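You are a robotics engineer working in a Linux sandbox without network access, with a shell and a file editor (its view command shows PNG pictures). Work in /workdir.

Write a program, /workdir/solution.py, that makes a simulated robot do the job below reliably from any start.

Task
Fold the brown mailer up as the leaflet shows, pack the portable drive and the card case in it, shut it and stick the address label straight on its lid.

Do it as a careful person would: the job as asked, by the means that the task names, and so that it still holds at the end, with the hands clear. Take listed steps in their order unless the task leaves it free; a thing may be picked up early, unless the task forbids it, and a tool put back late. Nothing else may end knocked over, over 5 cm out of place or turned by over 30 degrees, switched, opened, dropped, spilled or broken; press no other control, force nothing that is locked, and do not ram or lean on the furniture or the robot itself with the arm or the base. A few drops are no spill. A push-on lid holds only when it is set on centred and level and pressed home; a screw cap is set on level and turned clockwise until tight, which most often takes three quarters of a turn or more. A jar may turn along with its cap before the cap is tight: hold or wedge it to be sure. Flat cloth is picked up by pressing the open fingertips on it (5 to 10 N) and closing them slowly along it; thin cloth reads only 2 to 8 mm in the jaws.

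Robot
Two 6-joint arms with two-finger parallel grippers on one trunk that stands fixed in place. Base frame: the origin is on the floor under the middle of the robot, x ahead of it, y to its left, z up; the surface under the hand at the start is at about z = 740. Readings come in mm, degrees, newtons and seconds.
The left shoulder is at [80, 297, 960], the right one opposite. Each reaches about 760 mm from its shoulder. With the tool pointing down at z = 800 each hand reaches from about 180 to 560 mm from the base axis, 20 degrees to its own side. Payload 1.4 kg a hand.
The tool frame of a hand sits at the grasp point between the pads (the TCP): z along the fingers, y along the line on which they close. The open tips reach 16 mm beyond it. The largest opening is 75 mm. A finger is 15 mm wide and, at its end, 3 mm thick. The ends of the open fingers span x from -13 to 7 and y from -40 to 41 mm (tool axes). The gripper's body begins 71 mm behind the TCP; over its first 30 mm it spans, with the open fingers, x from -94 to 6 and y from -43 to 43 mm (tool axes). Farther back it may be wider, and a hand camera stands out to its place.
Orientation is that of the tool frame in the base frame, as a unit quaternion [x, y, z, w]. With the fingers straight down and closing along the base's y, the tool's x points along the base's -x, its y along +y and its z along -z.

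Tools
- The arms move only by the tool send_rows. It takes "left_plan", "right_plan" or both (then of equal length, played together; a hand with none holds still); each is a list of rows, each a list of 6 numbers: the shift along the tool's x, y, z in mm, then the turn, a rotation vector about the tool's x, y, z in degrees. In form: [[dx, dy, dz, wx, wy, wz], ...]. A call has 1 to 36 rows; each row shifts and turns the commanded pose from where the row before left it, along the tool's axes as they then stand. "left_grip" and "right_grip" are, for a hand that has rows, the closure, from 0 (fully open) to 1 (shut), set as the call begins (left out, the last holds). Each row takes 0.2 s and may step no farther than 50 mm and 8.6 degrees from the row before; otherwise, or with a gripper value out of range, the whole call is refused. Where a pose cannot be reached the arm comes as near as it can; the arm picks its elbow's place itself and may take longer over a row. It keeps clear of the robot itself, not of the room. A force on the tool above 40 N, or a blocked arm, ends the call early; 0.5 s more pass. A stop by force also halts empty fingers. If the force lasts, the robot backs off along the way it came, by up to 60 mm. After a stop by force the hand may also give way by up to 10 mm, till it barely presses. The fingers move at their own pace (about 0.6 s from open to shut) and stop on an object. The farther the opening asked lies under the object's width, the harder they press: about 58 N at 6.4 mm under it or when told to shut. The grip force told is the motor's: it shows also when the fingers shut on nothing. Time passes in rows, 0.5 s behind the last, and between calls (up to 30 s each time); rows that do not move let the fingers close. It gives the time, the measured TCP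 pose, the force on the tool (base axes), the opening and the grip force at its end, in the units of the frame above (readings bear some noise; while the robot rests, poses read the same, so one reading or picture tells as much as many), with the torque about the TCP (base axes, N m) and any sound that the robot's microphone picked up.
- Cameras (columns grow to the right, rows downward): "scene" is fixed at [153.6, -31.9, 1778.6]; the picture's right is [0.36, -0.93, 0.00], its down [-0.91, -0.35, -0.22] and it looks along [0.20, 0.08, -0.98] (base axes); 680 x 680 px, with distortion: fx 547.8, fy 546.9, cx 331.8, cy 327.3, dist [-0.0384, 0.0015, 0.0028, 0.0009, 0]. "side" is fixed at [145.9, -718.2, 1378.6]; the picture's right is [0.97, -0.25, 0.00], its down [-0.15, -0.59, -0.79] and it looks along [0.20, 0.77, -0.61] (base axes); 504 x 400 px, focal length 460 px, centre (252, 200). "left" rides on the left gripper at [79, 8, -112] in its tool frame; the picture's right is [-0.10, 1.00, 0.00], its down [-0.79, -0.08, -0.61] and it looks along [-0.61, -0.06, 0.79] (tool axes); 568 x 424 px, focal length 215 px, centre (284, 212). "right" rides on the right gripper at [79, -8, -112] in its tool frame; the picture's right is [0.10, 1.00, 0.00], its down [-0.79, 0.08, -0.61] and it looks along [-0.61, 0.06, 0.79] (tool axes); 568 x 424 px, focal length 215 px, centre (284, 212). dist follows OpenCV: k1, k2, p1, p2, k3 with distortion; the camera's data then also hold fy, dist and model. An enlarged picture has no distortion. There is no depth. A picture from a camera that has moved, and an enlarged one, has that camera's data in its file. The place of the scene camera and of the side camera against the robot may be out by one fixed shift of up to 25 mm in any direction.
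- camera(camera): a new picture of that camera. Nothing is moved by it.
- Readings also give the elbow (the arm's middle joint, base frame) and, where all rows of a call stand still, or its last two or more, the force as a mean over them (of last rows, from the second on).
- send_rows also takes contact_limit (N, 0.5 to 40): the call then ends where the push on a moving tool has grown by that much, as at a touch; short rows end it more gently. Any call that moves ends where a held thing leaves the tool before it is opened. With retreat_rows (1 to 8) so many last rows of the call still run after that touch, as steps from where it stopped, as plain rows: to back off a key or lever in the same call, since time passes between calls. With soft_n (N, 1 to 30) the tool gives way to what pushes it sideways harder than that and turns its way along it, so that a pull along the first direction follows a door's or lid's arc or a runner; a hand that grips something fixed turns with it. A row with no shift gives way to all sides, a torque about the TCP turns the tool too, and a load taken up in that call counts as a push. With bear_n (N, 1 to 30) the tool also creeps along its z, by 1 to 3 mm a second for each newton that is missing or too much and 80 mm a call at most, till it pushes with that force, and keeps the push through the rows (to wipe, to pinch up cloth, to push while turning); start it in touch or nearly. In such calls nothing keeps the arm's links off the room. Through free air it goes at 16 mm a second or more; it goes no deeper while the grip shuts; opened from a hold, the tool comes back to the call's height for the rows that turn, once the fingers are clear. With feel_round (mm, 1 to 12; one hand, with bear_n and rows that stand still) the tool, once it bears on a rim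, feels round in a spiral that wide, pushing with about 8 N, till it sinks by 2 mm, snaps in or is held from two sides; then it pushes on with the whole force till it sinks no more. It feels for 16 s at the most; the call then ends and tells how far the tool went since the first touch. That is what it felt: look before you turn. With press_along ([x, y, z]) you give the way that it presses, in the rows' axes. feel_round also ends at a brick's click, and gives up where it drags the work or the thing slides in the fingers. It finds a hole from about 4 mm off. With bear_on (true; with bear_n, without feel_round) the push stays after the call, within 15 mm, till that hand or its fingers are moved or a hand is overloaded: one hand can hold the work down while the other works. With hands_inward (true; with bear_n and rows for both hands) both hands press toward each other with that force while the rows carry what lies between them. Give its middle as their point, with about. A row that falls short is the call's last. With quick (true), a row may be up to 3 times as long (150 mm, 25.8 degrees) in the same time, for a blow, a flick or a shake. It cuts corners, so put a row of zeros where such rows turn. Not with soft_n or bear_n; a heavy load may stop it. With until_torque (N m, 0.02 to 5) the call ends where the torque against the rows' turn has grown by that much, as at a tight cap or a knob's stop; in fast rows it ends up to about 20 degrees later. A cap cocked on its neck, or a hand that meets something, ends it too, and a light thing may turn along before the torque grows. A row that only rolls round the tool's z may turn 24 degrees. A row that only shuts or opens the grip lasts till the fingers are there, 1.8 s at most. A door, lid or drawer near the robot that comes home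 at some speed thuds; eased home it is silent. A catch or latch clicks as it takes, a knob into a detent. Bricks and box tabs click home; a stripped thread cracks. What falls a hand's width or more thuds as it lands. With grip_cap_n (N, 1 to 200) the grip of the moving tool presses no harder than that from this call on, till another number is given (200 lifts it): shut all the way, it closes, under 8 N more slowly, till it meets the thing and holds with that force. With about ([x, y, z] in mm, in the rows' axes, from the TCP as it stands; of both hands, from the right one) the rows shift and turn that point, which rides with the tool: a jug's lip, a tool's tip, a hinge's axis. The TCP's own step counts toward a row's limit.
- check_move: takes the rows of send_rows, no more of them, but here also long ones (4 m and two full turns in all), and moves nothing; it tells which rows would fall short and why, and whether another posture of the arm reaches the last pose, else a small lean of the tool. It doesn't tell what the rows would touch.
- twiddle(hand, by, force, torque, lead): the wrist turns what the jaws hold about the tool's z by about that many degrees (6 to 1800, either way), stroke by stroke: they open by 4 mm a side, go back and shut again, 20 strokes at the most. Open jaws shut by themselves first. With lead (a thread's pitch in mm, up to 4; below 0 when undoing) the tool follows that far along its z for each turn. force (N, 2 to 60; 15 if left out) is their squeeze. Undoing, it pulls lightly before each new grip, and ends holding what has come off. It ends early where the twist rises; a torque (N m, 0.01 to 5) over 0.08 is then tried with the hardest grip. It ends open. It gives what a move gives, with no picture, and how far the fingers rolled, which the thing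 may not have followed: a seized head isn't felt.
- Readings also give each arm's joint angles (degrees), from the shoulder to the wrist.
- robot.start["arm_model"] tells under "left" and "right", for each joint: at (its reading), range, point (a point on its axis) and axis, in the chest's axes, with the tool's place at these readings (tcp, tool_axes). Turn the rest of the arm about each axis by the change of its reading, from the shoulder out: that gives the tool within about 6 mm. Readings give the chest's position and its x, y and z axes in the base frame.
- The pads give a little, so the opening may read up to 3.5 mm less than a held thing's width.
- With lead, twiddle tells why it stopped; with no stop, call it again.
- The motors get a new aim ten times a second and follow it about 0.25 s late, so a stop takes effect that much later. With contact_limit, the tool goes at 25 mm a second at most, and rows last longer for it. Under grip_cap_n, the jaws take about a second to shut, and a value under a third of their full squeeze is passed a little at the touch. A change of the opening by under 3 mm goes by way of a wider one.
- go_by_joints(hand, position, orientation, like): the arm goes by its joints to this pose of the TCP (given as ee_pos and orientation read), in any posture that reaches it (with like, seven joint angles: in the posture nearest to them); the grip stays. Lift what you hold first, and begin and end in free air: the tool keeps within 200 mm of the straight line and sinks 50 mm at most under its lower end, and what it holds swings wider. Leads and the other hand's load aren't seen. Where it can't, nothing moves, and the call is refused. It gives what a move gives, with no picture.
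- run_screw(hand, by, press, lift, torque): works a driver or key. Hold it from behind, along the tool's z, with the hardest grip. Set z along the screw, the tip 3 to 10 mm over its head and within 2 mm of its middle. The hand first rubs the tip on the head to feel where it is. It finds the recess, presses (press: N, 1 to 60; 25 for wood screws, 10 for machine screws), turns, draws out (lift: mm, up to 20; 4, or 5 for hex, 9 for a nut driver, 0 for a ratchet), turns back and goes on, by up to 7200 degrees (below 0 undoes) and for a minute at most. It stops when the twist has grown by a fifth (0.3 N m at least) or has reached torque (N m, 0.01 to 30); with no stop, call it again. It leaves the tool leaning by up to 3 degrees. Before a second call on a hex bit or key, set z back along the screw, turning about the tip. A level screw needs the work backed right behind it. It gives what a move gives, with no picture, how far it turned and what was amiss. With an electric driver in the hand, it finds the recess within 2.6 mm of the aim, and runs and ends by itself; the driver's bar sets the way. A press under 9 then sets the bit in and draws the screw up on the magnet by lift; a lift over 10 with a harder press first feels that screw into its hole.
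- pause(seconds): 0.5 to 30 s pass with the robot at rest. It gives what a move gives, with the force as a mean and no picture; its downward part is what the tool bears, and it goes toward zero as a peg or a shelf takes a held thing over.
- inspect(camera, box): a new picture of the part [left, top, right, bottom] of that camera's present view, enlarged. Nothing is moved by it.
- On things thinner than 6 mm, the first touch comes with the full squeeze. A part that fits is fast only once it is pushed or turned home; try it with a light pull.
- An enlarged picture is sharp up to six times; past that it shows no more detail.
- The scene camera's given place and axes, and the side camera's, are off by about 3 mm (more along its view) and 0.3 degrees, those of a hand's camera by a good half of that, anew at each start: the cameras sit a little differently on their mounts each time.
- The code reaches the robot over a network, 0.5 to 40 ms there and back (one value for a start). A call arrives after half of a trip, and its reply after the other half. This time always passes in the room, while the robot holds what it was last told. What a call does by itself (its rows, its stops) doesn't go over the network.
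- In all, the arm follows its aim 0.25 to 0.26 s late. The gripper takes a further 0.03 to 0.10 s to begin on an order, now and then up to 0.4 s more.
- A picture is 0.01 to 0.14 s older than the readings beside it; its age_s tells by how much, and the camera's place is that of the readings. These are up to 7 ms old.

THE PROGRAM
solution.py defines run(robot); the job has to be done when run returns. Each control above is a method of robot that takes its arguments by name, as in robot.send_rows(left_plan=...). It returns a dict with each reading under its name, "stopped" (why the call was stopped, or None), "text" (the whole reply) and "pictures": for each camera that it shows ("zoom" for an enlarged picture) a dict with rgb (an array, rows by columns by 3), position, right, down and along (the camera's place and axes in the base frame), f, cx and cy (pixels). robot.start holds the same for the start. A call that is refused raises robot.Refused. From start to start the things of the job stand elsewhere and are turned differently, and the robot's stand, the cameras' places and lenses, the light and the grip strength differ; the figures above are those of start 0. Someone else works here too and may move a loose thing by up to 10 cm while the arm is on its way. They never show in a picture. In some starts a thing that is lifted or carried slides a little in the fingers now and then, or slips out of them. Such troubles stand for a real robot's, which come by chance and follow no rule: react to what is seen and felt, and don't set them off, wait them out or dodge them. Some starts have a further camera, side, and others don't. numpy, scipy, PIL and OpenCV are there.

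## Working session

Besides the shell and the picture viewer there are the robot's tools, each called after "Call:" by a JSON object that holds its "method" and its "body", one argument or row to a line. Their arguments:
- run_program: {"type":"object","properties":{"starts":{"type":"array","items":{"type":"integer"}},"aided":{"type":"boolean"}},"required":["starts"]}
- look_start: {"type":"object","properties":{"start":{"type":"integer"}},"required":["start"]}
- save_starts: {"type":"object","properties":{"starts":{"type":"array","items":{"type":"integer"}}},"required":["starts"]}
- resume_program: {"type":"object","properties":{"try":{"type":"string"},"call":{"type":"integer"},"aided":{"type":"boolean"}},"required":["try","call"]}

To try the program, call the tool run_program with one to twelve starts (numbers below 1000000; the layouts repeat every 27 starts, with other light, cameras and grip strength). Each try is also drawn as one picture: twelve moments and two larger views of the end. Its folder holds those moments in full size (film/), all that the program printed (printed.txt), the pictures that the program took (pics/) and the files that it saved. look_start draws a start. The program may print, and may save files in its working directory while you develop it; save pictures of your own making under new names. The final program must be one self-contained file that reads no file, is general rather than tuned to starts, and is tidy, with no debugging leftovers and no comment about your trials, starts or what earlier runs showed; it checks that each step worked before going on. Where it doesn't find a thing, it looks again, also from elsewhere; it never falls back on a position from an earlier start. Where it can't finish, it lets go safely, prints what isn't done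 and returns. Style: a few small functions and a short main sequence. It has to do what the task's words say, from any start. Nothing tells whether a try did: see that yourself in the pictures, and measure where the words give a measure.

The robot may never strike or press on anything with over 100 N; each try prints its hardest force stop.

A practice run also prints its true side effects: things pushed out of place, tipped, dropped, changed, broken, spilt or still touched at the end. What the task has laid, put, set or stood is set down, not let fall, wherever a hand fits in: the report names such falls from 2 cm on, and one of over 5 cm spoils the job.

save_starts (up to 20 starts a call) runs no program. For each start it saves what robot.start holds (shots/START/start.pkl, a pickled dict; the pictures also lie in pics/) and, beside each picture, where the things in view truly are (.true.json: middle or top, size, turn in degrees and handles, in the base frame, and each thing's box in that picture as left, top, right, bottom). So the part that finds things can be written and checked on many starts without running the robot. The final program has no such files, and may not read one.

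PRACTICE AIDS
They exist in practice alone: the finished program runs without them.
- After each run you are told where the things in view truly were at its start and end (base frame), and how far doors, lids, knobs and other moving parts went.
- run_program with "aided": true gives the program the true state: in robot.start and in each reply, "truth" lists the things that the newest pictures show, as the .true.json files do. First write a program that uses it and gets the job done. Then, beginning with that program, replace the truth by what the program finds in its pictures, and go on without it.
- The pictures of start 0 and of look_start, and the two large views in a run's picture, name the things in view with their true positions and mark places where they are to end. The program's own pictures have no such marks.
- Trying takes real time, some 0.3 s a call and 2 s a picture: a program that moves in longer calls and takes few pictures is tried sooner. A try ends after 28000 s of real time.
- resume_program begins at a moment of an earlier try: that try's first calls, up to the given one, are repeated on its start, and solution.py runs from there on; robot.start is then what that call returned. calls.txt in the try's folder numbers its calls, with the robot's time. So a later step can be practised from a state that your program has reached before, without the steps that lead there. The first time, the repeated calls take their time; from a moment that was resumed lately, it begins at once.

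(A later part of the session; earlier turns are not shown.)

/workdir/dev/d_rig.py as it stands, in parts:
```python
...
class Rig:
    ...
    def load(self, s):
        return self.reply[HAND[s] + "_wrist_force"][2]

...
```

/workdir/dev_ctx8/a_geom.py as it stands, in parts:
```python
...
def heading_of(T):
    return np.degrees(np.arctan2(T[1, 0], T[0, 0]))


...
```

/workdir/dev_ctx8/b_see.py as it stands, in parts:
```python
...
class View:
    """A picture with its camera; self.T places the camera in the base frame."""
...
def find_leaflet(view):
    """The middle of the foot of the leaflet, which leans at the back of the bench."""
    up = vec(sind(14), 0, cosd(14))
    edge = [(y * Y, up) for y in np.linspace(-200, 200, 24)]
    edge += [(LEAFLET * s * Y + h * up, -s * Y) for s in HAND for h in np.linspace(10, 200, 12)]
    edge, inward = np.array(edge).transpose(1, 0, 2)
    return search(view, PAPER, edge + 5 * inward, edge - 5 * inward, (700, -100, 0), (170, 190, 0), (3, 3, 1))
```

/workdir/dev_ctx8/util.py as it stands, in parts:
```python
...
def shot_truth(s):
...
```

```bash
cd /workdir; for f in z_dev mock util dry stages design; do echo "#### $f"; cat dev/$f.py; done; cat build.py; cat v.py; cat p.sh
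```

```text
#### z_dev


# ================================================================ development harness
import sys, pickle, os, glob, time, traceback
np.set_printoptions(precision=1, suppress=True, linewidth=200)
SHORT={'front wall':'front','back wall':'back','lid':'lid','tuck flap':'flap'}
for _s,_n in ((1,'left '),(-1,'right ')):
    SHORT.update({_n+'front ear':('front ear',_s),_n+'back ear':('back ear',_s),_n+'lid wing':('wing',_s),_n+'outer wall':('outer',_s),_n+'wall top':('top',_s),_n+'inner wall':('inner',_s)})
def nm(k): return k if isinstance(k,str) else ''.join(w[0] for w in k[0].split())+('L' if k[1]>0 else 'R')
class Counter:
    def __init__(s,robot,n=0): s.r=robot; s.n=n; s.start=robot.start; s.Refused=robot.Refused; s.truth={}; s.fresh={}; s.log=[]
    def __getattr__(s,name):
        f=getattr(s.r,name)
        def call(**kw):
            r=f(**kw); s.n+=1
            for l in r.get('text','').split('\n'):
                if name not in ('camera','inspect') and not l.startswith(('time_s','left_','right_','chest','left joints allow','right joints allow','truth')) and 'mean' not in l and l.strip(): print('  TXT',s.n,l[:250])
            if 'left_wrist_force' in r and (globals().get('FLOG') or max(np.linalg.norm(r[h+'_wrist_force']) for h in ('left','right'))>33): print('  F',s.n,sys._getframe(3).f_code.co_name,*[np.round(r[h+'_wrist_force']).astype(int) for h in ('left','right')],*[np.round(r[h+'_ee_pos']).astype(int) for h in ('left','right')])
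            if r.get('pictures'):
                for t in r.get('truth',[]): s.truth[t['name']]=t; s.fresh[t['name']]=t
            return r
        return call
def true_angles(d): return {SHORT[k[13:]]:t['now'] for k,t in d.items() if k[13:] in SHORT and 'now' in t}
def report(rig,tag='',share=None):
    R=rig.robot; ta=true_angles(R.fresh); m=R.fresh.get('brown mailer'); R.fresh={}
    keys=[k for k in rig.angles if (abs(rig.angles[k])>3 or abs(ta.get(k,0))>3) and (share is not None or k in ta and abs(ta[k]-rig.angles[k])>1.5)]
    print(R.n,tag,'' if share is None else 'q%.2f'%share,'' if not m else 'box %.0f %.0f %.0f err %.0f %.0f %.0f%s'%(*rig.mean[44:47],*(rig.mean[44:46]-m['centre'][:2]),wrap(rig.mean[46]-m['yaw']-90,180),' TILT%s'%m['tilt'] if m['tilt']>0 else ''),' '.join(('%s=%.0f'%(nm(k),ta[k]) if k in ta and (share is None or abs(ta[k]-rig.angles[k])<2.5) else '%s=%.0f/%s'%(nm(k),rig.angles[k],'%.0f'%ta[k] if k in ta else '?')) for k in keys))
    return ta
def overlay(rig,v,scale=1):
    im=v.rgb[...,::-1].astype(np.float32); im=np.clip(im*110/im.mean(),0,255).astype(np.uint8); raw=im.copy()
    poses=folded(rig.angles); T=inv(v.T)@rig.mailer
    for n,p in PANELS.items():
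        P=apply(T@poses[n],p[3])
        if P[:,2].min()>10: cv2.polylines(im,[(np.clip(v.pixels(P),-5000,5000)*16).astype(np.int32)],True,(0,255,0),1,cv2.LINE_AA,4)
    cs,_=cv2.findContours((v.clear<.5).astype(np.uint8),cv2.RETR_LIST,cv2.CHAIN_APPROX_SIMPLE); cv2.drawContours(im,cs,-1,(0,0,255),1)
    return raw,im
_look=Rig.look
def dev_look(rig,cameras,*a,tag='look',**kw):
    before=(rig.mean.copy(),rig.cov.copy(),dict(rig.angles))
    share=_look(rig,cameras,*a,**kw); fresh=dict(rig.robot.fresh); ta=report(rig,tag,share)
    for v in rig.views:
        raw,im=overlay(rig,v); cv2.imwrite('o%03d_%s.jpg'%(rig.robot.n,v.camera),im); cv2.imwrite('r%03d_%s.jpg'%(rig.robot.n,v.camera),raw)
    if globals().get('CHEAT'): rig.angles.update(ta)
    return share
Rig.look=dev_look
def peek(rig,tag='',cams=('side',),radius=260):
    """picture + truth only"""
    R=rig.robot
    for c in cams:
        if c=='side': im=R.camera(camera='side')['pictures']['side']['rgb']
        elif c=='sidez':
            v=View(pickle.load(open('/workdir/shots/%d/start.pkl'%START,'rb'))['pictures']['side']); C=apply(rig.mailer,(30,0,70)); m=v.project(C); h=radius*v.f[0]/np.linalg.norm(C-v.T[:3,3])
            im=R.inspect(camera='side',box=[max(0,int(m[0]-h)),max(0,int(m[1]-h*.8)),min(504,int(m[0]+h)),min(400,int(m[1]+h*.8))])['pictures']['zoom']['rgb']
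        else: im=rig.view(c,radius=radius).rgb
        im=im[...,::-1].astype(np.float32); cv2.imwrite('r%03d_%s.jpg'%(R.n,c),np.clip(im*110/im.mean(),0,255).astype(np.uint8))
    ta=report(rig,tag); rig.angles.update(ta)
def say(rig,s,tag=''):
    v=hand_values(inv(rig.mailer)@rig.where(s))*[1,s,1,s,1,s]; a=hand_values(inv(rig.mailer)@rig.aimed(s))*[1,s,1,s,1,s]
    print(rig.robot.n,tag,HAND[s][0],'at',v,'lag',a-v,'F',np.array(rig.reply[HAND[s]+'_wrist_force']),'w',rig.opening(s))
def ck(rig,name):
    d={k:v for k,v in rig.__dict__.items() if k not in ('robot','views')}; d['n']=rig.robot.n; d['truth']=rig.robot.truth; d['scene']={k:v for k,v in rig.scene.__dict__.items() if k not in ('log','warmth','clear')}
    pickle.dump(d,open('ck_%s.pkl'%name,'wb')); print('CK',name,rig.robot.n)
def load_rig(robot):
    if not RESUME:
        rig=Rig(Counter(robot)); rig.robot.truth={t['name']:t for t in robot.start.get('truth',[])}; return rig
    d=pickle.load(open(RESUME,'rb')); rig=Rig.__new__(Rig); rig.robot=Counter(robot,d.pop('n')); rig.robot.truth=d.pop('truth'); rig.clicks=0; rig.rests={}; rig.unsure=set(); rig.__dict__.update(d); rig.rests={k:(T,TIP if (p==TIP).all() else BAR) for k,(T,p) in rig.rests.items()}; rig.scene=View.__new__(View); rig.scene.__dict__.update(d['scene']); return rig
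def setup(rig):
    m=rig.robot.truth['brown mailer']; rig.mean[44:47]=m['centre'][0]+3,m['centre'][1]-3,m['yaw']+91
    rig.cov[44:47,44:47]=np.diag([8,8,2.])**2
    rig.move({s:[rig.at(s,*READY)] for s in HAND},grip=1)
    rig.look(['scene'])
    for s in HAND:
        for v in ((-20,120,120,-90,0,25),(70,70,100,0,-25,0),(-10,10,90,-45,0,0),(30,60,90,50,0,10)):
            go(rig,s,v); rig.look([s],moved=0)
        go(rig,s,READY)
    print(rig.mean[:19],rig.mean[19:38],rig.mean[38:44],sep='\n')
def closeup(rig,s,tag,box):
    R=rig.robot; im=R.inspect(camera=HAND[s],box=box)['pictures']['zoom']['rgb'][...,::-1].astype(np.float32)
    cv2.imwrite('r%03d_%s.jpg'%(R.n,tag),np.clip(im*110/im.mean(),0,255).astype(np.uint8)); rig.angles.update(report(rig,tag))
def tr(rig,s,tag,cam=None):
    if globals().get('MOCK'): return
    v=hand_values(inv(rig.mailer)@rig.where(s))*[1,s,1,s,1,s]
    peek(rig,'%s %s F%s'%(tag,v.round().astype(int),np.array(rig.reply[HAND[s]+'_wrist_force']).round().astype(int)),[cam or s])
#### mock
"""kinematic dry run of solution.py: catches python errors, joint limits and near misses"""
import sys,pickle,numpy as np,os,copy
src=open('/workdir/solution.py').read(); G={}; os.makedirs('/tmp/mock',exist_ok=True); os.chdir('/tmp/mock'); exec(compile(src,'solution.py','exec'),G); globals().update({k:v for k,v in G.items() if not k.startswith('__')})
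exec(open('/workdir/dev/util.py').read())
class Mock:
    class Refused(Exception): pass
    def __init__(m):
        m.start=pickle.load(open(f'/workdir/shots/{START}/start.pkl','rb')); m.start['truth']=list(shot_truth(START)[1].values())
        m.r=dict(pickle.load(open(RESUME,'rb'))['reply'] if RESUME else m.start); m.r['text']=''; m.r.pop('pictures',None); m.t=0
        m.T={s:pose(m.r[h+'_ee_pos'],Rotation.from_quat(m.r[h+'_orientation']).as_matrix()) for s,h in HAND.items()}; m.n=0
    def out(m):
        for s,h in HAND.items(): m.r[h+'_ee_pos']=m.T[s][:3,3].tolist(); m.r[h+'_orientation']=Rotation.from_matrix(m.T[s][:3,:3]).as_quat().tolist()
        return dict(m.r)
    def send_rows(m,**k):
        from scipy.spatial import cKDTree
        n=max(len(v) for a,v in k.items() if a.endswith('plan')); assert n<=36; m.t+=n*.2+.5; m.n+=1; worst={}
        for i in range(n):
            for s,h in HAND.items():
                if h+'_grip' in k: m.r[h+'_grip_width']=75*(1-k[h+'_grip'])
                if h+'_plan' in k:
                    r=np.array(k[h+'_plan'][i]); assert np.linalg.norm(r[:3])<=50 and np.linalg.norm(r[3:])<=8.6,r
                    m.T[s]=m.T[s]@pose(r[:3],turn(r[3:]))
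            C={s:cloud(s,m.T[s],m.r[HAND[s]+'_grip_width']) for s in HAND}
            d={'hands':cKDTree(C[1]).query(C[-1],distance_upper_bound=60)[0].min()}
            for s in HAND:
                P=C[s][:NH[s]]; d['slab'+HAND[s][0]]=np.linalg.norm(np.maximum(np.c_[P[:,0]-150,abs(P[:,1])-400,P[:,2]-897],0),axis=1).min(); d['room'+HAND[s][0]]=joint_room(s,[m.T[s]])[0]*2
                far=np.linalg.norm(P-m.T[s][:3,3],axis=1)>60; d['table'+HAND[s][0]]=P[far,2].min()-740
            for a,v in d.items(): worst[a]=min(worst.get(a,1e9),v)
        bad={a:round(v) for a,v in worst.items() if v<14}
        if bad: print('  NEAR',[(f.name,f.lineno) for f in traceback.extract_stack() if f.filename=='solution.py' and f.name not in ('call','play','move','go')][-2:],bad)
        return m.out()
    def camera(m,camera): m.n+=1; return {'pictures':{camera:m.start['pictures'].get(camera,m.start['pictures']['scene'])},'text':''}
    def inspect(m,camera,box): m.n+=1; return {'pictures':{'zoom':m.start['pictures']['scene']},'text':''}
    def pause(m,seconds): m.t+=seconds; return dict(m.out(),text='click')
d=open('/workdir/dev/design.py').read(); exec(d[d.index('from scipy.spatial import ConvexHull'):d.index('FIELD={}')]); NH={}
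def cloud(s,T,w):
    P=apply(T,hand_cloud(s,int(round(w/15))*15)[::4]); NH[s]=len(P); F=joint_frames(s,T)
    return np.vstack([P,link_cloud(s,T)[::3]])
def fake_look(rig,cameras,*a,guesses=({},),**k): rig.angles.update(guesses[0]); rig.views=[]; return 1.0
G['Rig'].touch=lambda rig,s,T,*a,**k:(rig.move({s:[T]}),T)[1]; G['Rig'].look=fake_look; G['peek']=lambda *a,**k:None; G['say']=lambda *a,**k:None; G['MOCK']=True
m=Mock(); G['run'](m); print('mock ok: %.0f s, %d calls'%(m.t,m.n))
#### util
import json,glob,pickle,sys,os
np.set_printoptions(precision=1, suppress=True, linewidth=200)
def loadpic(f):
    p=json.load(open(f[:-4]+'.json')); p={k:(np.array(v) if isinstance(v,list) else v) for k,v in p.items()}; p['rgb']=cv2.imread(f)[...,::-1].copy(); return p
def true_box(things):
    seen={t['name']:t for t in things}
    m=seen['brown mailer']; a=m['yaw']+90; A=[];B=[]
    return on_table(*m['centre'][:2],a)
def shot_truth(s):
    th=[]
    for f in glob.glob(f'/workdir/shots/{s}/pics/*.true.json'): th+=json.load(open(f))['things']
    seen={t['name']:t for t in th}
    C={'back wall':(93.2,0),'front wall':(-92.7,0),'lid':(184.5,0)}
    for s_,n in ((1,'left '),(-1,'right ')):
        C.update({n+'back ear':(91.7,122.5*s_),n+'front ear':(-91.7,122.5*s_),n+'inner wall':(0,199.1*s_),n+'outer wall':(0,130*s_),n+'wall top':(0,164.9*s_),n+'lid wing':(185.8,110.2*s_)})
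    A=[(0,0)];B=[seen['brown mailer']['centre'][:2]]
    for k,v in C.items():
        if 'brown mailer '+k in seen: A.append(v);B.append(seen['brown mailer '+k]['centre'][:2])
    A=np.array(A,float);B=np.array(B);a=A-A.mean(0);b=B-B.mean(0)
    h=np.degrees(np.arctan2(np.sum(a[:,0]*b[:,1]-a[:,1]*b[:,0]),np.sum(a*b)))
    c=B.mean(0)-turn(Z*h)[:2,:2]@A.mean(0)
    return on_table(*c,h),seen
def draw(view,T,angles,im=None,col=(0,255,0),scale=1):
    im=cv2.resize(view.rgb[...,::-1].copy(),None,fx=scale,fy=scale,interpolation=cv2.INTER_CUBIC) if im is None else im
    poses=folded(angles)
    for n,p in PANELS.items():
        q=(view.pixels(apply(T@poses[n],p[3]))+.5)*scale-.5
        cv2.polylines(im,[(np.clip(q,-5000,5000)*16).astype(np.int32)],True,col,1,cv2.LINE_AA,4)
    return im
def tile(ims,cols,out='/workdir/m.png'):
    h=max(i.shape[0] for i in ims); w=max(i.shape[1] for i in ims)
    M=np.zeros(((len(ims)+cols-1)//cols*h,cols*w,3),np.uint8)
    for k,i in enumerate(ims): M[k//cols*h:k//cols*h+i.shape[0],k%cols*w:k%cols*w+i.shape[1]]=i
    cv2.imwrite(out,M)
#### dry
exec(open('/workdir/dev/design.py').read())
tr=say=ck=peek=lambda *a,**k:None
class Dry(Rig):
    def __init__(r,x,y,h=0,angles={}):
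        r.mean=np.r_[np.zeros(44),x,y,h]; r.angles={**{n:0. for n in PANELS if n!='floor'},**angles}; r.clicks=0; r.rests={}; r.unsure=set()
        r.aim={s:r.at(s,*READY) for s in HAND}; r.log=[]; r.w={1:0,-1:0}; r.robot=r; r.reply={'text':''}
    def reading(r,s): return r.aim[s]
    def opening(r,s): return r.w[s]
    def load(r,s): return 10
    def pause(r,seconds): return {'text':'click'}
    def look(r,*a,guesses=({},),**k): r.angles.update(guesses[0]); return 1.0
    def touch(r,s,T,*a,**k): r.move({s:[T]}); return T
    def move(r,paths,step=40,grip=None,**k):
        poses=r.row_poses(paths,max(step,25))
        for s in poses:
            if grip is not None: r.w[s]=75*(1-grip)
            r.log+=[(s,T,r.w[s]) for T in poses[s]]; r.aim[s]=poses[s][-1]
    def grip(r,s,closure,force=0): r.w[s]=75*(1-closure)
    def pushing(r,s,T,force,part=TIP):
        A=Rig.pushing(r,s,T,force,part); r.pushed=getattr(r,'pushed',[])+[(s,A)]; return T
def score(r):
    out={}
    for s in HAND:
        P=[T for k,T,w in r.log if k==s]
        if not P: continue
        j=joint_room(s,P+[A for k,A in getattr(r,'pushed',[]) if k==s]).min(); d=1e3
        for T in P[::2]:
            Q=np.vstack([apply(T,hand_cloud(s,30)[::6]),link_cloud(s,T)[::6]]); d=min(d,np.linalg.norm(np.maximum(np.maximum(Q-CHEST.max(0),CHEST.min(0)-Q),0),axis=1).min())
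        out[s]=(j,d)
    return out
def heights(r):
    H=np.full((100,110),255.)
    for s,T,w in r.log:
        Q=apply(inv(r.mailer),np.vstack([apply(T,hand_cloud(s,int(round(w/15))*15)),link_cloud(s,T)])); i=np.clip(((450-Q[:,0])/8).astype(int),0,99); j=np.clip(((550-Q[:,1])/10).astype(int),0,109); np.minimum.at(H,(i,j),Q[:,2])
    return H
#### stages
exec(open("/workdir/dev/dry.py").read())
UP={'back':88,'front':86,'lid':4}; EARS={**UP,**{(n,s):82 for n in ('front ear','back ear') for s in HAND}}; SIDES={**EARS,**{(n,s):90 for n in ('outer','top','inner') for s in HAND}}
def wing(r): hold_down(r,-1,180,20,-40,-28,20); scoop(r,1,195,WING,141,-25,10); let_up(r,-1)
def tip(r):
    hold_down(r,-1,-95,30,-90,0,15); pinch_wing(r,1); carry_wing(r,1,(10,0,36,20),(30,0,33,10),(62,0,30,-10),(45,0,32,4),(28,0,35,16)); let_up(r,-1); carry_wing(r,1,(0,3,38,16))
def back1(r):
    r.aim[1]=wing_pinch(r,1,0,3,38,16); hold_down(r,-1,-10,80,-120,-20,40); carry_wing(r,1,*BACK_WAY[:7]); carry_wing(r,1,(0,85,0,-35),(0,65,5,-22),(0,50,10,-10)); let_up(r,-1)
def back2(r): r.aim[1]=wing_pinch(r,1,0,50,10,-10); pin_side(r,-1); set_back(r,1)
def front(r): set_front(r,1)
def earsL(r): turn_ear(r,1,'back ear'); turn_ear(r,1,'front ear')
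def earsR(r): pin_side(r,1); turn_ear(r,-1,'back ear'); turn_ear(r,-1,'front ear')
def sd(r,s): scoop(r,s,0,165,228.3,-20,13); sweep_side(r,s); roll_side(r,s); latch_side(r,s)
def sideL(r): hold_down(r,-1,-5,48,0,-30,5); sd(r,1)
def sideR(r): r.rests[1]=(r.at(1,30,95,20,0,-48,-3),BAR); sd(r,-1)
def flap(r): pin_load(r,-1); bend_flap(r,1)
def wingL(r): crimp_wing(r,1)
def wingR(r): pin_load(r,1); crimp_wing(r,-1)
def shut(r):
    back_stop(r,-1); r.angles['flap']=58; go(r,1,(30,200,225,-90,0,50))
    for st in [(88,58,30),(58,66,30),(41,88,30),(29,106,30),(14,100,28),(-3,86,-4)]: r.move({1:[on_lid(r,1,*st)]})
ST=[(wing,{}),(tip,{}),(back1,{}),(back2,{}),(front,UP),(earsL,UP),(earsR,UP),(sideL,EARS),(sideR,EARS),(flap,SIDES),(wingL,SIDES),(wingR,SIDES),(shut,SIDES)]
#### design
import glob
for f in sorted(glob.glob('/workdir/dev/[a-h]_*.py'))+['/workdir/dev/util.py']: exec(open(f).read())
from scipy.spatial import ConvexHull
def surface(part,sp):
    H=ConvexHull(part+np.random.default_rng(0).normal(0,1e-3,part.shape)); out=[]
    for a,b,c in part[H.simplices]:
        n=int(max(np.linalg.norm(a-b),np.linalg.norm(a-c),np.linalg.norm(b-c))/sp)+1
        out+=[a+(b-a)*i/n+(c-a)*j/n for i in range(n+1) for j in range(n+1-i)]
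    out=np.array(out); _,k=np.unique((out/sp).round(),axis=0,return_index=True); return out[k]
_c={}
def hand_cloud(s,w):
    if (s,w) not in _c:
        T=hand(400,0,800); P=[apply(inv(T),p) for p in arm_parts(s,T,w)[:8]]
        _c[s,w]=np.vstack([surface(p,sp) for p,sp in zip(P,(4,9,4,9,12,16,10,9))])
    return _c[s,w]
_L=[(i,surface(p,14)) for i,p in LINKS[1:]]
def link_cloud(s,T):
    F=joint_frames(s,T); return np.vstack([apply(F[i],c) for i,c in _L])
FIELD={}
for n,p in PANELS.items():
    m=np.ones((900,900),np.uint8); cv2.fillPoly(m,[(p[3][:,:2]+400).round().astype(np.int32)],0); FIELD[n]=cv2.distanceTransform(m,cv2.DIST_L2,5)
def panel_dist(P,angles,names=None):
    poses=folded(angles); out={}
    for n in names or PANELS:
        q=apply(inv(poses[n]),P); i=np.clip(q[...,:2]+400.5,0,899).astype(int)
        out[n]=np.hypot(FIELD[n][i[...,1],i[...,0]],q[...,2]-HALF)-HALF
    return out
def clearance(s,T,B,angles,w=0,tip=20):
    """clearances of the hand (tool pose T, world) apart from its last `tip` mm"""
    C=hand_cloud(s,w); C=C[C[:,2]<16-tip]; P=apply(T,C); Q=apply(inv(B),P)
    d={k:v.min() for k,v in panel_dist(Q,angles).items()}; d['table']=Q[:,2].min()
    L=apply(inv(B),link_cloud(s,T)); k,v=min(((k,v.min()) for k,v in panel_dist(L,angles).items()),key=lambda kv:kv[1]); d['arm:'+nm(k)]=v
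    d['slab']=np.linalg.norm(np.maximum(P-[150,400,897],0),axis=1).min()
    return d
def render(B,angles,hands,eye,look,f=700,size=(480,400),extra=()):
    z=unit(vec(*look)-eye); x=unit(np.cross(z,Z)); R=np.stack([x,np.cross(z,x),z],1); Ci=inv(B@pose(eye,R))
    W,H=size; im=np.full((H,W,3),235,np.uint8); zb=np.full((H,W),1e9); tris=[]
    poses=folded(angles)
    for n,p in PANELS.items(): tris.append((apply(B@poses[n],p[3]),(60,130,190)))
    parts=[(p,(90,90,90) if s>0 else (130,90,70)) for s,T,w in hands for p in arm_parts(s,T,w)]+[(p,(60,60,200)) for p in extra]
    for p,col in parts:
        for t in p[ConvexHull(p+np.random.default_rng(0).normal(0,1e-3,p.shape)).simplices]: tris.append((t,col))
    yy,xx=np.mgrid[:H,:W]; ray=np.stack([(xx-W/2)/f,(yy-H/2)/f,xx*0+1],-1)
    for t,col in tris:
        q=apply(Ci,t)
        if q[:,2].min()<30: continue
        n=unit(np.cross(q,np.roll(q,-1,0)).sum(0)); px=(q[:,:2]/q[:,2:]*f+[W/2,H/2]).astype(np.int32)
        m=np.zeros((H,W),np.uint8); cv2.fillPoly(m,[px],1)
        if len(t)>3: cv2.polylines(m,[px],True,2)
        k=m>0; d=(n@q[0])/(ray[k]@n+1e-9); d=np.clip(d,q[:,2].min(),q[:,2].max()); ok=d<zb[k]; idx=tuple(a[ok] for a in np.nonzero(k))
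        zb[idx]=d[ok]; im[idx]=np.clip(np.array(col)*(0.6+0.7*abs(n@unit(vec(.3,.6,.7))))*np.where(m[idx]==2,0.4,1)[:,None],0,255)
    return im
def search_way(s,B,way,w=0,tip=20,alist=range(-150,91,15),leanmax=60,want=12,prefer=None,other=None,ignore=()):
    """way: list of (tip xyz, angles); Viterbi over orientations"""
    O=np.array([(a,lx,ly) for a in alist for lx in range(-60,61,10) for ly in range(-60,61,10) if np.hypot(lx,ly)<=leanmax],float)
    R=np.array([hand(0,0,0,s*a,lx,s*ly) for a,lx,ly in O]); C=hand_cloud(s,w); C=C[C[:,2]<16-tip][::3]; costs=[]
    for k,(p,ang) in enumerate(way):
        T=R.copy(); T[:,:3,3]+=vec(*p)*[1,s,1]; room=joint_room(s,B@T); ok=room>3
        Q=C@T[ok,:3,:3].transpose(0,2,1)+T[ok,None,:3,3]
        d=np.min([v.min(1) for n,v in panel_dist(Q,ang).items() if n not in ignore]+[Q[...,2].min(1)],0)
        Lq=np.array([apply(inv(B),link_cloud(s,t)[::7]) for t in B@T[ok]]); d=np.minimum(d,np.min([v.min(1) for v in panel_dist(Lq,ang).values()],0)-6)
        P=apply(B,Q); d=np.minimum(d,np.linalg.norm(np.maximum(P-[150,400,897],0),axis=2).min(1)-10)
        if other is not None:
            from scipy.spatial import cKDTree
            d=np.minimum(d,cKDTree(other).query(P[:,::3],distance_upper_bound=40)[0].min(1)-10)
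        c=np.full(len(O),1e4); c[ok]=np.maximum(want-d,0)**2*2+np.maximum(15-room[ok],0)**2*.5+np.hypot(O[ok,1],O[ok,2])*.05+(d<0)*200
        if prefer: c+=prefer(k,O)
        costs.append(c)
    D=((O[:,None]-O[None])**2).sum(2)*0.01; tot=costs[0]; back=[]
    for c in costs[1:]: M=tot[None]+D; back.append(M.argmin(1)); tot=c+M.min(1)
    i=[tot.argmin()]
    for b in back[::-1]: i.append(b[i[-1]])
    res=[np.r_[p,O[j]] for (p,_),j in zip(way,i[::-1])]
    show(s,B,res,[a for _,a in way],w,tip); return res
def mh(s,v): return hand(*(np.array(v,float)*[1,s,1,s,1,s]))
def nm(k): return k if isinstance(k,str) else ''.join(w[0] for w in k[0].split())+('L' if k[1]>0 else 'R')
def show(s,B,vals,angs,w=0,tip=20):
    for v,ang in zip(vals,angs):
        T=B@mh(s,v); d=clearance(s,T,B,ang,w,tip); k=sorted(d,key=d.get)[:3]
        print(np.round(v).astype(int),'room %.0f'%joint_room(s,[T])[0],joints_for(s,T[None])[0].round().astype(int),' '.join('%s %.0f'%(nm(n),d[n]) for n in k))
from scipy.spatial import cKDTree
def body(s,T,w=0): return np.vstack([apply(T,hand_cloud(s,w)[::2]),link_cloud(s,T)[::2]])
def best_pins(s,B,work,angs,places,heads=(-120,-90,-60,-30,0,30,60),lxs=(-30,-15,0,15),lys=(0,15,30,45),w=0,n=8,ww=0):
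    """pins for hand s against the other hand's poses (world)"""
    tree=cKDTree(np.vstack([body(-s,T,ww) for T in work])); out=[]
    for p,a,lx,ly in product(places,heads,lxs,lys):
        T=B@mh(s,(*p,a,lx,ly)); r=room(s,[T])[0]
        if r<8: continue
        c=min((min(clearance(s,T,B,ang,w,tip=35).items(),key=lambda kv:kv[1])[::-1] for ang in angs),key=lambda c:c[0])
        if c[0]<8: continue
        d=tree.query(body(s,T,w),distance_upper_bound=80)[0].min()
        out.append((round(min(d,c[0]*1.5,80)),round(min(d,80)),round(c[0]),nm(c[1]),round(r),p,a,lx,ly))
    for o in sorted(out,reverse=True)[:n]: print(o)
"""build.py exp [try ck]: development build; build.py final: the program alone"""
import sys,glob,pickle,re
core=''.join(open(f).read() for f in sorted(glob.glob('/workdir/dev/[a-h]_*.py')))
if sys.argv[1]=='final': open('/workdir/solution.py','w').write(re.sub(r'; (tr|ck|say|peek)\(.*','',core))
else:
    res=None; start=10
    if len(sys.argv)>3:
        d=glob.glob('/workdir/runs/%03d_*%s'%(int(sys.argv[2].split(':')[0]),(sys.argv[2].split(':')+[''])[1]))[0]; res=f'{d}/ck_{sys.argv[3]}.pkl'; start=int(re.search(r'start(\d+)',d).group(1))
        print('resume',d.split('/')[-1],pickle.load(open(res[:-4]+'.n','rb')) if False else [l for l in open(d+'/printed.txt') if l.startswith('CK '+sys.argv[3]+' ')])
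    elif len(sys.argv)>2: start=int(sys.argv[2])
    open('/workdir/solution.py','w').write(core+f'\nRESUME={res!r}\nSTART={start}\nFROM={(sys.argv[3] if res else None)!r}\n'+open('/workdir/dev/z_dev.py').read()+open(f'/workdir/dev/{sys.argv[1]}.py').read())
"""v.py run pattern cols scale: montage of a run's saved pictures"""
import sys,glob,cv2,numpy as np
d=sorted(glob.glob('/workdir/runs/%03d_*%s'%(int(sys.argv[1].split(':')[0]),(sys.argv[1].split(':')+[''])[1])))[0]
fs=sum([sorted(glob.glob(d+'/'+p+'.jpg')) for p in sys.argv[2].split(',')],[]); cols=int(sys.argv[3]); W=int(sys.argv[4]); ims=[]
for f in fs:
    i=cv2.imread(f); i=cv2.resize(i,None,fx=W/i.shape[1],fy=W/i.shape[1],interpolation=cv2.INTER_AREA); cv2.putText(i,f.split('/')[-1][:-4],(3,14),0,0.45,(0,255,255),1); ims.append(i)
rows=[ims[k:k+cols] for k in range(0,len(ims),cols)]
M=np.vstack([np.hstack([np.pad(i,((0,max(j.shape[0] for j in r)-i.shape[0]),(0,0),(0,0))) for i in r]+[np.zeros((max(j.shape[0] for j in r),W*(cols-len(r)),3),np.uint8)]) for r in rows])
cv2.imwrite('/workdir/m.png',M)
#!/bin/bash
# p.sh RUN[:start] from to
r=${1%%:*}; s=""; [[ $1 == *:* ]] && s=${1##*:}
cat runs/$(printf %03d $r)_start*$s/printed.txt | grep -v "^CK" | sed -n "${2:-1},${3:-200}p" | cut -c1-${4:-190}
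```

```bash
cd /workdir; for f in x2 x3 x4 y1 y5 z1 z2 lab l2 l3; do echo "#### $f"; cat dev/$f.py; done
```

```text
#### x2
def hold(rig,s,u,v,a=-60,lx=-10,ly=25,F=22):
    go(rig,s,(u,v,50,a,lx,ly),grip=1); T=rig.touch(s,rig.at(s,u,v,3,a,lx,ly)); rig.move({s:[rig.pushing(s,T,(0,0,-F))]},step=10); return T
def leave(rig,s,T): rig.move({s:[T,pose(50*Z)@T]},step=20)
def scoop(rig,s,H,edge,inward,L,a,lean,finger,push,heights,keys):
    edge=vec(*edge,0); inward=vec(*inward,0)
    def P(out,h): return rig.at(s,*(edge+(L-np.sqrt(L*L-min(max(h-2,0),L)**2)*(h<70)-L*(h>=70)-out)*inward+h*Z),a,*lean)@pose((0,-15*finger*s,0))
    rig.move({s:[P(5,90),P(5,20)]},grip=0.6); h0=(rig.touch(s,P(5,2))-P(5,0))[2,3]
    rig.move({s:[rig.pushing(s,P(0,h0),push*inward-8*Z)],-s:[rig.pushing(-s,H,-0.5*push*inward*[1,-1,1]-22*Z)]},step=8)
    rig.move({s:[rig.pushing(s,P(0,h0+4),push*inward)]},step=1.5)
    for h in heights:
        rig.move({s:[rig.pushing(s,P(0,h0+h),push*inward+2*Z)]},step=3)
        if globals().get('MOCK'): continue
        R=rig.robot; R.camera(camera=HAND[s]); ta=true_angles(R.fresh); m=R.fresh.get('brown mailer'); R.fresh={}
        print(keys[0],'h',h,'%.1f'%(hand_values(rig.where(s)@pose((0,15*finger*s,0)))[2]-TABLE-h0),np.array(rig.reply[HAND[s]+'_wrist_force']),'%.0f'%rig.reply[HAND[-s]+'_wrist_force'][2],[ta.get(k) for k in keys],m and m['yaw'])
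        if max(ta.get(k,0) for k in keys)<1: break
    rig.move({s:[P(0,h),P(12,h),P(12,h)+np.outer([0,0,1,0],[0,0,0,60])]},step=12); leave(rig,-s,H)
    rig.move({t:[rig.at(t,*READY)] for t in HAND}); rig.look(['scene',1,-1],bent=keys,guesses=({},{keys[0]:15}))
def run(robot):
    rig=load_rig(robot)
    if not FROM: setup(rig); ck(rig,'cal')
    scoop(rig,1,hold(rig,-1,20,20,-60,10,32),(-123.7,30),(1,0),62,-90,(-15,12),-1,10,(7,11,16,22,30,42),['front'])
    scoop(rig,1,hold(rig,-1,180,20,-40,-28,20),(195,141),(0,-1),54,0,(-25,14),1,10,(7,11,16,22,30,38),[('wing',1),'lid','back'])
    scoop(rig,1,hold(rig,-1,-40,-20,-60,0,25),(-88,151.5),(0,-1),56,0,(0,14),1,9,(7,11,16,22,30,40),[('front ear',1),'front'])
#### x3
def behind(rig,s,t,r,v,ly=45,n=0):
    return rig.pushing(s,rig.at(s,DEPTH+r*cosd(t),v,r*sind(t),0,min(t/5-8,8),ly),(-n*sind(t),0,n*cosd(t)))
def run(robot):
    rig=load_rig(robot); s=1
    pin=hold_down(rig,-s,-95,30,-90,0,15,force=16)
    pinch_wing(rig,s)
    carry_wing(rig,s,(10,0,36,20),(30,0,33,10),(62,0,30,-10)); tr(rig,s,'tip','side')
    carry_wing(rig,s,(45,0,32,4),(28,0,35,16),step=20); let_up(rig,-s,pin)
    carry_wing(rig,s,(14,0,36,16),(0,3,38,16),step=20)
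    rig.look([-s,'scene'],moved=8,bent=['front','back','lid',('wing',s)],guesses=({'front':25,'back':3,('wing',s):36},)); ck(rig,'tipped')
    pin=hold_down(rig,-s,0,50,-90,-18,25,force=18)
    UP=((0,15,34,15),(0,30,32,8),(0,45,28,-2),(0,60,22,-15),(0,75,12,-27),(0,90,0,-37),(0,105,-10,-38))
    carry_wing(rig,s,*UP); tr(rig,s,'up','side')
    carry_wing(rig,s,(0,85,0,-35),(0,65,5,-22),(0,50,10,-10),step=20); leave_wing(rig,s); let_up(rig,-s,pin)
    rig.look([s,-s,'scene'],bent=['back','lid',('wing',s)],guesses=({'back':45,('wing',s):10},)); ck(rig,'back1')
    pin=hold_down(rig,-s,0,185,-90,0,35,grip=0)
    rig.move({s:[behind(rig,s,22,135,190,57),behind(rig,s,22,135,68,57)]},grip=1); tr(rig,s,'under','side')
    for w in ((50,128,68,55),(70,114,66,50),(90,98,65,45),(105,80,63,45),(120,62,62,45,3),(135,52,60,42,5),(150,52,60,40,9),(165,52,60,38,12),(175,52,60,38,12)):
        rig.move({s:[behind(rig,s,*w)]},step=8); tr(rig,s,str(w[0]),'side')
    rig.move({s:[behind(rig,s,t,r,60) for t,r in ((150,52),(120,55),(90,65),(60,75))]},step=10); rig.move({s:[behind(rig,s,60,75,200)]})
    let_up(rig,-s,pin)
    rig.look([s,-s,'scene'],bent=['back','lid',('back ear',1),('back ear',-1)],guesses=({'back':82},)); ck(rig,'back2')
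    peek(rig,'end',['sidez'])
#### x4
def run(robot):
    rig=load_rig(robot); s=1
    pin=hold_down(rig,-s,-10,80,-120,-20,40,force=16)
    UP=((0,15,34,15),(0,30,32,8),(0,45,28,-2),(0,60,22,-15),(0,75,12,-27),(0,90,0,-37),(0,105,-10,-38))
    carry_wing(rig,s,*UP); tr(rig,s,'up','side')
    carry_wing(rig,s,(0,85,0,-35),(0,65,5,-22),(0,50,10,-10),step=20); let_up(rig,-s,pin); tr(rig,s,'relaxed','side'); ck(rig,'relaxed')
    pin=hold_down(rig,-s,0,195,-90,0,35,grip=0)
    carry_wing(rig,s,(0,65,5,-22),(0,85,0,-35))
    for st in ((0,105,-10,-38),(0,120,-15,-38),(0,135,-22,-38),(0,150,-30,-40),(0,160,-30,-34)):
        carry_wing(rig,s,st); tr(rig,s,str(st[1]),'side')
    ck(rig,'over')
    carry_wing(rig,s,(0,150,-30,-40),(0,135,-22,-38),(0,120,-15,-38),(0,105,-10,-38),(0,90,0,-38),(0,78,5,-30),step=20); tr(rig,s,'back','side')
    leave_wing(rig,s); let_up(rig,-s,pin)
    rig.look([s,-s,'scene'],moved=8,bent=['back','lid',('wing',s)],guesses=({'back':72,('wing',s):0},)); ck(rig,'back2')
    peek(rig,'end',['sidez'])
#### y1
def see(rig,s,tag,**guess):
    g={{'fe':('front ear',s),'be':('back ear',s),'wing':('wing',s),'outer':('outer',s),'inner':('inner',s),'top':('top',s)}.get(k,k):v for k,v in guess.items()}
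    rig.look([s,'scene'],moved=4,bent=list(g),guesses=(g,{}),tag=tag); ck(rig,tag)
def run(robot):
    rig=load_rig(robot); s=1
    pin=pin_side(rig,-s); set_back(rig,s); go(rig,s,READY); see(rig,s,'back',back=88,lid=4,wing=2)
    turn_ear(rig,s,'back ear',135); see(rig,s,'be1',be=78,back=88)
    let_up(rig,-s,pin); s=-1; go(rig,s,READY); pin=pin_side(rig,-s)
    turn_ear(rig,s,'back ear',135); see(rig,s,'be2',be=78,back=88)
    go(rig,s,READY); set_front(rig,s); see(rig,s,'front',front=87)
    turn_ear(rig,s,'front ear',135); see(rig,s,'fe2',fe=78,front=87)
    let_up(rig,-s,pin); s=1; go(rig,s,READY); pin=pin_side(rig,-s)
    turn_ear(rig,s,'front ear',135); see(rig,s,'fe1',fe=78,front=87)
    let_up(rig,-s,pin); peek(rig,'end',['sidez']); ck(rig,'ears')
#### y5
def side(rig,s):
    for ear in ('back ear','front ear'):
        if rig.angles[ear,s]<78: turn_ear(rig,s,ear); tr(rig,s,ear)
    go(rig,s,READY); rig.look([s,'scene'])
    for k in range(3):
        scoop(rig,s,0,165,228.3,-20,13); tr(rig,s,'scooped')
        if globals().get('MOCK') or rig.angles['top',s]+rig.angles['inner',s]>12: break
    else: raise Stuck('no scoop')
    sweep_side(rig,s); ck(rig,'swept%d'%s); roll_side(rig,s); latch_side(rig,s); tr(rig,s,'end'); ck(rig,'latched%d'%s)
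def run(robot):
    rig=load_rig(robot); s=1; peek(rig,'start',['scene'])
    go(rig,s,READY); go(rig,-s,(-30,150,130,0,-25,25))
    hold_down(rig,-s,-5,48,0,-30,5)
    side(rig,s); side(rig,-s)
    leave_wall(rig,-s); leave_wall(rig,s)
    for k in HAND: go(rig,k,READY)
    rig.look([1,-1,'scene'],moved=6,bent=['front','back'],guesses=({(n,k):90 for n in ('outer','top','inner','front ear','back ear') for k in HAND},)); ck(rig,'sides')
    peek(rig,'end',['sidez'])
#### z1
def pack(rig,s,x,y,h,width,v):
    def grasp(T,z): return T@hand(0,0,z,0,-28,0)
    item=on_table(x,y,wrap(h+25,180)-25); goal=rig.mailer@pose((4,v,2.5))
    via=grasp(rig.mailer@pose((-40,230,0)),120); rig.move({s:[via,grasp(item,120),grasp(item,40)]},grip=0); rig.move({s:[grasp(item,6)]},step=10); rig.grip(s,1,force=25); tr(rig,s,'gripped %.1f'%rig.opening(s))
    rig.move({s:[grasp(item,110),via,grasp(goal@pose((-15,0,0)),110),grasp(goal@pose((-8,0,0)),60),grasp(goal,25)]},step=20,carrying=True); tr(rig,s,'over')
    rig.touch(s,grasp(goal,6)); rig.grip(s,1-(width+8)/75); tr(rig,s,'set')
    rig.move({s:[grasp(goal,30),grasp(goal@pose((-15,0,0)),110)]},step=15)
def see(rig,cams,tag,bent,**g): rig.look(cams,moved=3,bent=bent,guesses=(g.get('guess',{}),),tag=tag); ck(rig,tag)
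def run(robot):
    rig=load_rig(robot); s=1
    if FROM=='sides':
        rig.angles.update(front=84.4,back=84.4)
        pack(rig,s,362,283,-15,54,-28); pack(rig,s,584,210,147,46,35); go(rig,s,READY); see(rig,[s,'scene'],'packed',['lid'])
        pin_load(rig,-s); bend_flap(rig,s); see(rig,[s,'scene'],'flap',['lid','flap'],guess={'flap':62})
    if FROM=='flap': see(rig,[s,'scene'],'flap1',['lid','flap'],guess={'flap':65,'lid':0})
    crimp(rig,s,'flap',vec(LID_END,45*s,HALF),X,-42,rig.angles['flap'],32); go(rig,s,(20,230,230,-80,0,30),READY); see(rig,[s,'scene'],'flap2',['lid','flap'],guess={'flap':97,'lid':0})
    for s in (1,-1):
        crimp(rig,s,('wing',s),vec(174,WING*s,HALF),Y*s,-28,rig.angles['wing',s],24); go(rig,s,READY); see(rig,[s,'scene'],'wing%d'%s,['lid',('wing',s)],guess={('wing',s):97,'lid':0})
        let_up(rig,-s,110); go(rig,-s,READY)
        if s>0: pin_load(rig,s)
    peek(rig,'end',['sidez','scene']); ck(rig,'wings')
    s=1; th=180-rig.angles['back']-rig.angles['lid']
    T=on_corner(rig,s,th,21); go(rig,s,(30,200,220,-90,0,50),grip=1-24/75); rig.move({s:[raised(T,25),T]},step=15); tr(rig,s,'cap')
    for th,tilt in ((80,19),(65,14),(45,5),(30,-5),(20,-5),(10,-3),(3,0),(-3,0)):
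        rig.move({s:[on_corner(rig,s,th,tilt,4.5)]},step=6); tr(rig,s,'th%d'%th)
    dwell(rig,5); ck(rig,'shut'); peek(rig,'shut',['sidez','scene'])
    rig.move({s:[raised(on_corner(rig,s,0,0),60)]},step=5); dwell(rig,3); go(rig,s,READY); peek(rig,'free',['sidez','scene'])
#### z2
def see(rig,cams,tag,bent,**g): rig.look(cams,moved=3,bent=bent,guesses=(g.get('guess',{}),),tag=tag); ck(rig,tag)
def run(robot):
    rig=load_rig(robot); s=1
    if FROM=='packed':
        pin_load(rig,-s); bend_flap(rig,s); see(rig,[s,'scene'],'flap',['lid','flap'],guess={'flap':57,'lid':0})
    if FROM in ('packed','flap'):
      for s in (1,-1):
        go(rig,s,READY); crimp_wing(rig,s); go(rig,s,READY); see(rig,[s,'scene'],'wing%d'%s,['lid','back',('wing',s)],guess={('wing',s):97,'lid':0})
        let_up(rig,-s,110); go(rig,-s,(-50,120,130,-30,-25,15),READY)
        if s>0: pin_load(rig,s)
      see(rig,[1,-1,'scene'],'wings',['lid','back','flap'])
    s=1; back_stop(rig,-s); tr(rig,-s,'stop'); th=180-rig.angles['back']-rig.angles['lid']; r=rig.angles['flap']; A=dict(rig.angles)
    T=on_lid(rig,s,th,r,30); go(rig,s,(30,200,225,-90,0,50),grip=1-46/75); rig.move({s:[raised(T,25),T]},step=15)
    for st in [(75,r+4,30),(58,r+8,30),(47,r+13,30),(41,88,30),(36,104,30),(29,106,30),(22,106,30),(14,100,28),(8,88,16),(3,86,6),(-3,86,-4)]:
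        rig.move({s:[on_lid(rig,s,*st)]},step=6); tr(rig,s,'th%d'%st[0]); rig.angles=dict(A)
    dwell(rig,20); ck(rig,'shut'); peek(rig,'shut',['sidez'])
    rig.move({s:[raised(rig.aimed(s),60)]},step=5); dwell(rig,3); go(rig,s,READY); let_up(rig,-s,30); go(rig,-s,(105,150,80,0,0,35),READY); peek(rig,'free',['sidez','scene']); ck(rig,'free')
#### lab
def shot(rig,cam,tag,box=None):
    R=rig.robot
    im=(R.inspect(camera=cam,box=box)['pictures']['zoom'] if box else R.camera(camera=cam)['pictures'][cam])['rgb'][...,::-1].astype(np.float32)
    cv2.imwrite('r%03d_%s.jpg'%(R.n,tag),np.clip(im*110/im.mean(),0,255).astype(np.uint8))
    t=R.fresh.get('address label'); print(R.n,tag,t and {k:t[k] for k in t if k not in ('name','box')}); R.fresh.pop('address label',None)
def zoom(rig,cam,C,r,tag):
    v=View(pickle.load(open('/workdir/shots/%d/start.pkl'%START,'rb'))['pictures'][cam]); m=v.project(vec(*C)); h=r*v.f[0]/np.linalg.norm(vec(*C)-v.T[:3,3]); W,H=v.rgb.shape[1::-1]
    shot(rig,cam,tag,[max(0,int(m[0]-h)),max(0,int(m[1]-h*.8)),min(W,int(m[0]+h)),min(H,int(m[1]+h*.8))])
def pinch_pose(L,p,sw,flip,deep=16,side=0):
    R=turn(Y*p)@turn(Z*sw)@np.stack([np.cross(Z*flip,X),Z*flip,X],1)
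    return L@pose(vec(deep-45,side,0),R)@pose(-TIP)
#### l2
exec(open('/workdir/dev/lab.py').read())
def run(robot):
    rig=load_rig(robot); s=-1
    rig.angles.update(back=91,lid=87,flap=92)
    rig.look([1,-1,'scene'],moved=8)
    go(rig,1,(-90,0,110,0,-12,0),(-88,0,46,0,-22,0),grip=0)
    goal=on_table(490,-62,5)
    rig.move({1:[rig.at(1,-74,0,46,0,-24,0),goal@hand(-72,0,46,0,-30,0)]},step=8); say(rig,1,'pushed')
    rig.move({1:[goal@hand(-95,0,48,0,-30,0),goal@hand(-90,0,120,0,-15,0)]},step=15)
    rig.mean[44:47]=490,-62,5; go(rig,1,READY)
    rig.look([1,-1,'scene'],moved=10); ck(rig,'pushed')
    L=pose((527,-394,815),turn(Z*2)); T=pinch_pose(L,28,20,1); back=pose((-50,0,3))
    rig.move({s:[hand(430,-380,880,45,-40,0),back@T]},grip=0.6); print(hand_values(T),joints_for(s,T[None])); shot(rig,'right','before')
    rig.move({s:[T]},step=8); shot(rig,'right','round',[150,60,420,260]); zoom(rig,'side',(500,-394,815),80,'round')
    rig.grip(s,1,force=20); say(rig,s,'shut'); zoom(rig,'side',(500,-394,815),80,'shut'); ck(rig,'pinched')
    for d,h in ((10,5),(30,15),(60,30),(90,50)):
        rig.move({s:[pose((-d,0,h))@T]},step=5); say(rig,s,'pull'); zoom(rig,'side',(500-d/2,-394,815),100,'pull%d'%d)
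    shot(rig,'right','held'); ck(rig,'held')
#### l3
exec(open('/workdir/dev/lab.py').read())
def lab(rig,tag,cams=('side',)):
    C=apply(rig.mailer,(-10,-20,75))
    for c in cams:
        if c in ('side','scene'): zoom(rig,c,C,95,tag+c)
        else: shot(rig,c,tag+c)
def run(robot):
    rig=load_rig(robot); s=-1
    L=rig.mailer@pose((0,-20,66.5))
    def held(back,up,p=28): return pose(apply(L,(45-back,0,up))-apply(L,(-29,0,0)))@pinch_pose(L,p,20,1)
    if FROM=='held':
        rig.move({s:[held(75,100),held(60,55)]},step=20,carrying=True); say(rig,s,'hover'); lab(rig,'hover',('side','scene','left','right')); ck(rig,'hover')
    for back,up in ((61,42),(65,32),(69,21),(72,11),(73,5)):
        rig.move({s:[held(back,up)]},step=4,carrying=True); say(rig,s,'lay'); lab(rig,'lay%d'%up)
    go(rig,1,(25,30,130,0,-20,28),(25,-20,95,0,-20,28),grip=1)
    T=rig.touch(1,rig.at(1,25,-20,66,0,-20,28)); rig.move({1:[rig.pushing(1,T,(0,0,-9))]},step=8); say(rig,1,'press'); lab(rig,'press'); ck(rig,'pressed')
    rig.move({s:[held(73,9)]},step=4,grip=1-10/75,wait=3); say(rig,s,'open'); lab(rig,'open')
    for back,up in ((81,9),(90,10),(100,12),(120,25)):
        rig.move({s:[held(back,up)]},step=3); say(rig,s,'out'); lab(rig,'out%d'%back)
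    rig.move({s:[held(125,70),rig.at(s,*READY)]}); ck(rig,'out')
    for u in (40,0,-25,-42):
        rig.move({1:[rig.pushing(1,pose(rig.mailer[:3,0]*(u-25))@T,(np.sign(u-25)*3,0,-9))]},step=5); say(rig,1,'wipe'); lab(rig,'wipe%d'%u)
    rig.move({1:[raised(rig.where(1),60)]},step=10); go(rig,1,READY); rig.look([1,-1,'scene'],moved=6); lab(rig,'end',('side','scene'))
```

View /workdir/start0/pics/000_scene.png

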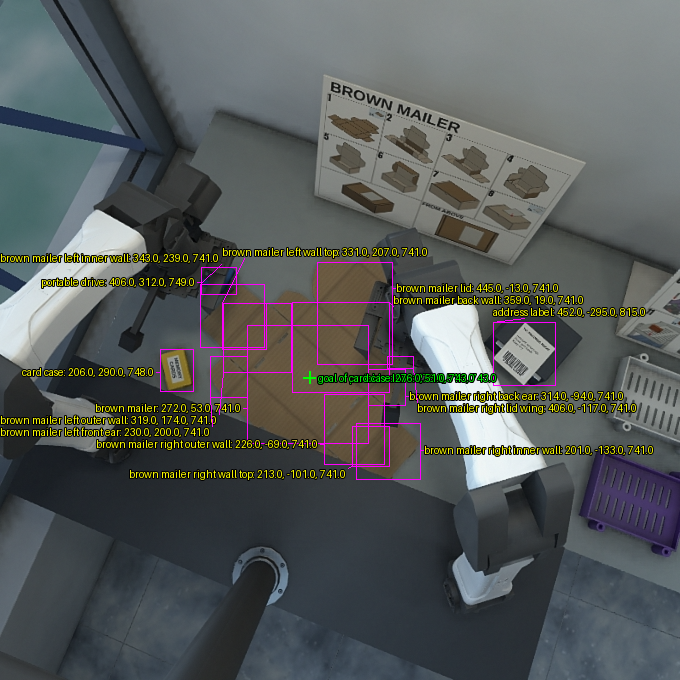

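```bash
cd /workdir; cat > t3.py <<'E'
exec(open('/workdir/dev/design.py').read()) if 0 else None
import glob
for f in sorted(glob.glob('/workdir/dev/[a-b]_*.py'))+['/workdir/dev/util.py']: exec(open(f).read())
leaf=pickle.load(open('leaf.pkl','rb'))
for s in range(27):
    T,seen=shot_truth(s)
    st=pickle.load(open(f'shots/{s}/start.pkl','rb'))
    sh,L=find_leaflet(View(st['pictures']['scene']))
    def f(n):
        for k,t in seen.items():
            if n in k and 'mailer' not in k: return '%4.0f %4.0f %4.0f'%(*t['centre'][:2],t['yaw'])
        return '   ?    ?    ?'
    print('%2d'%s,'L %4.0f %4.0f'%L[:2],'| M %4.0f %4.0f %3.0f'%(*T[:2,3],heading_of(T)),'| d',f('drive'),'| c',f('case'),'| l',f('address label'),'side' in st['pictures'])
print([k for k in seen if 'mailer' not in k])
E
python3 t3.py; ls runs | tail -3; ls runs/076*; du -sh runs; df -h . | tail -1
```

```text
074_start10
075_start10
076_start10
calls.txt
ck_hover.pkl
ck_out.pkl
ck_pressed.pkl
film
film.png
o536_-1.jpg
o536_1.jpg
o536_scene.jpg
pics
printed.txt
r488_hoverside.jpg
r489_hoverscene.jpg
r490_hoverleft.jpg
r491_hoverright.jpg
r493_lay42side.jpg
r495_lay32side.jpg
r497_lay21side.jpg
r499_lay11side.jpg
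r501_lay5side.jpg
r512_pressside.jpg
r514_openside.jpg
r516_out81side.jpg
r518_out90side.jpg
r520_out100side.jpg
r522_out120side.jpg
r525_wipe40side.jpg
r527_wipe0side.jpg
r529_wipe-25side.jpg
r531_wipe-42side.jpg
r536_-1.jpg
r536_1.jpg
r536_scene.jpg
r537_endside.jpg
r538_endscene.jpg
solution.py
572M	runs
/dev/vda        252G  2.3G   79G   3% /Traceback (most recent call last):
  File "/workdir/t3.py", line 8, in <module>
    sh,L=find_leaflet(View(st['pictures']['scene']))
         ~~~~~~~~~~~~^^^^^^^^^^^^^^^^^^^^^^^^^^^^^^^
  File "<string>", line 175, in find_leaflet
  File "<string>", line 127, in search
NameError: name 'corners' is not defined
```

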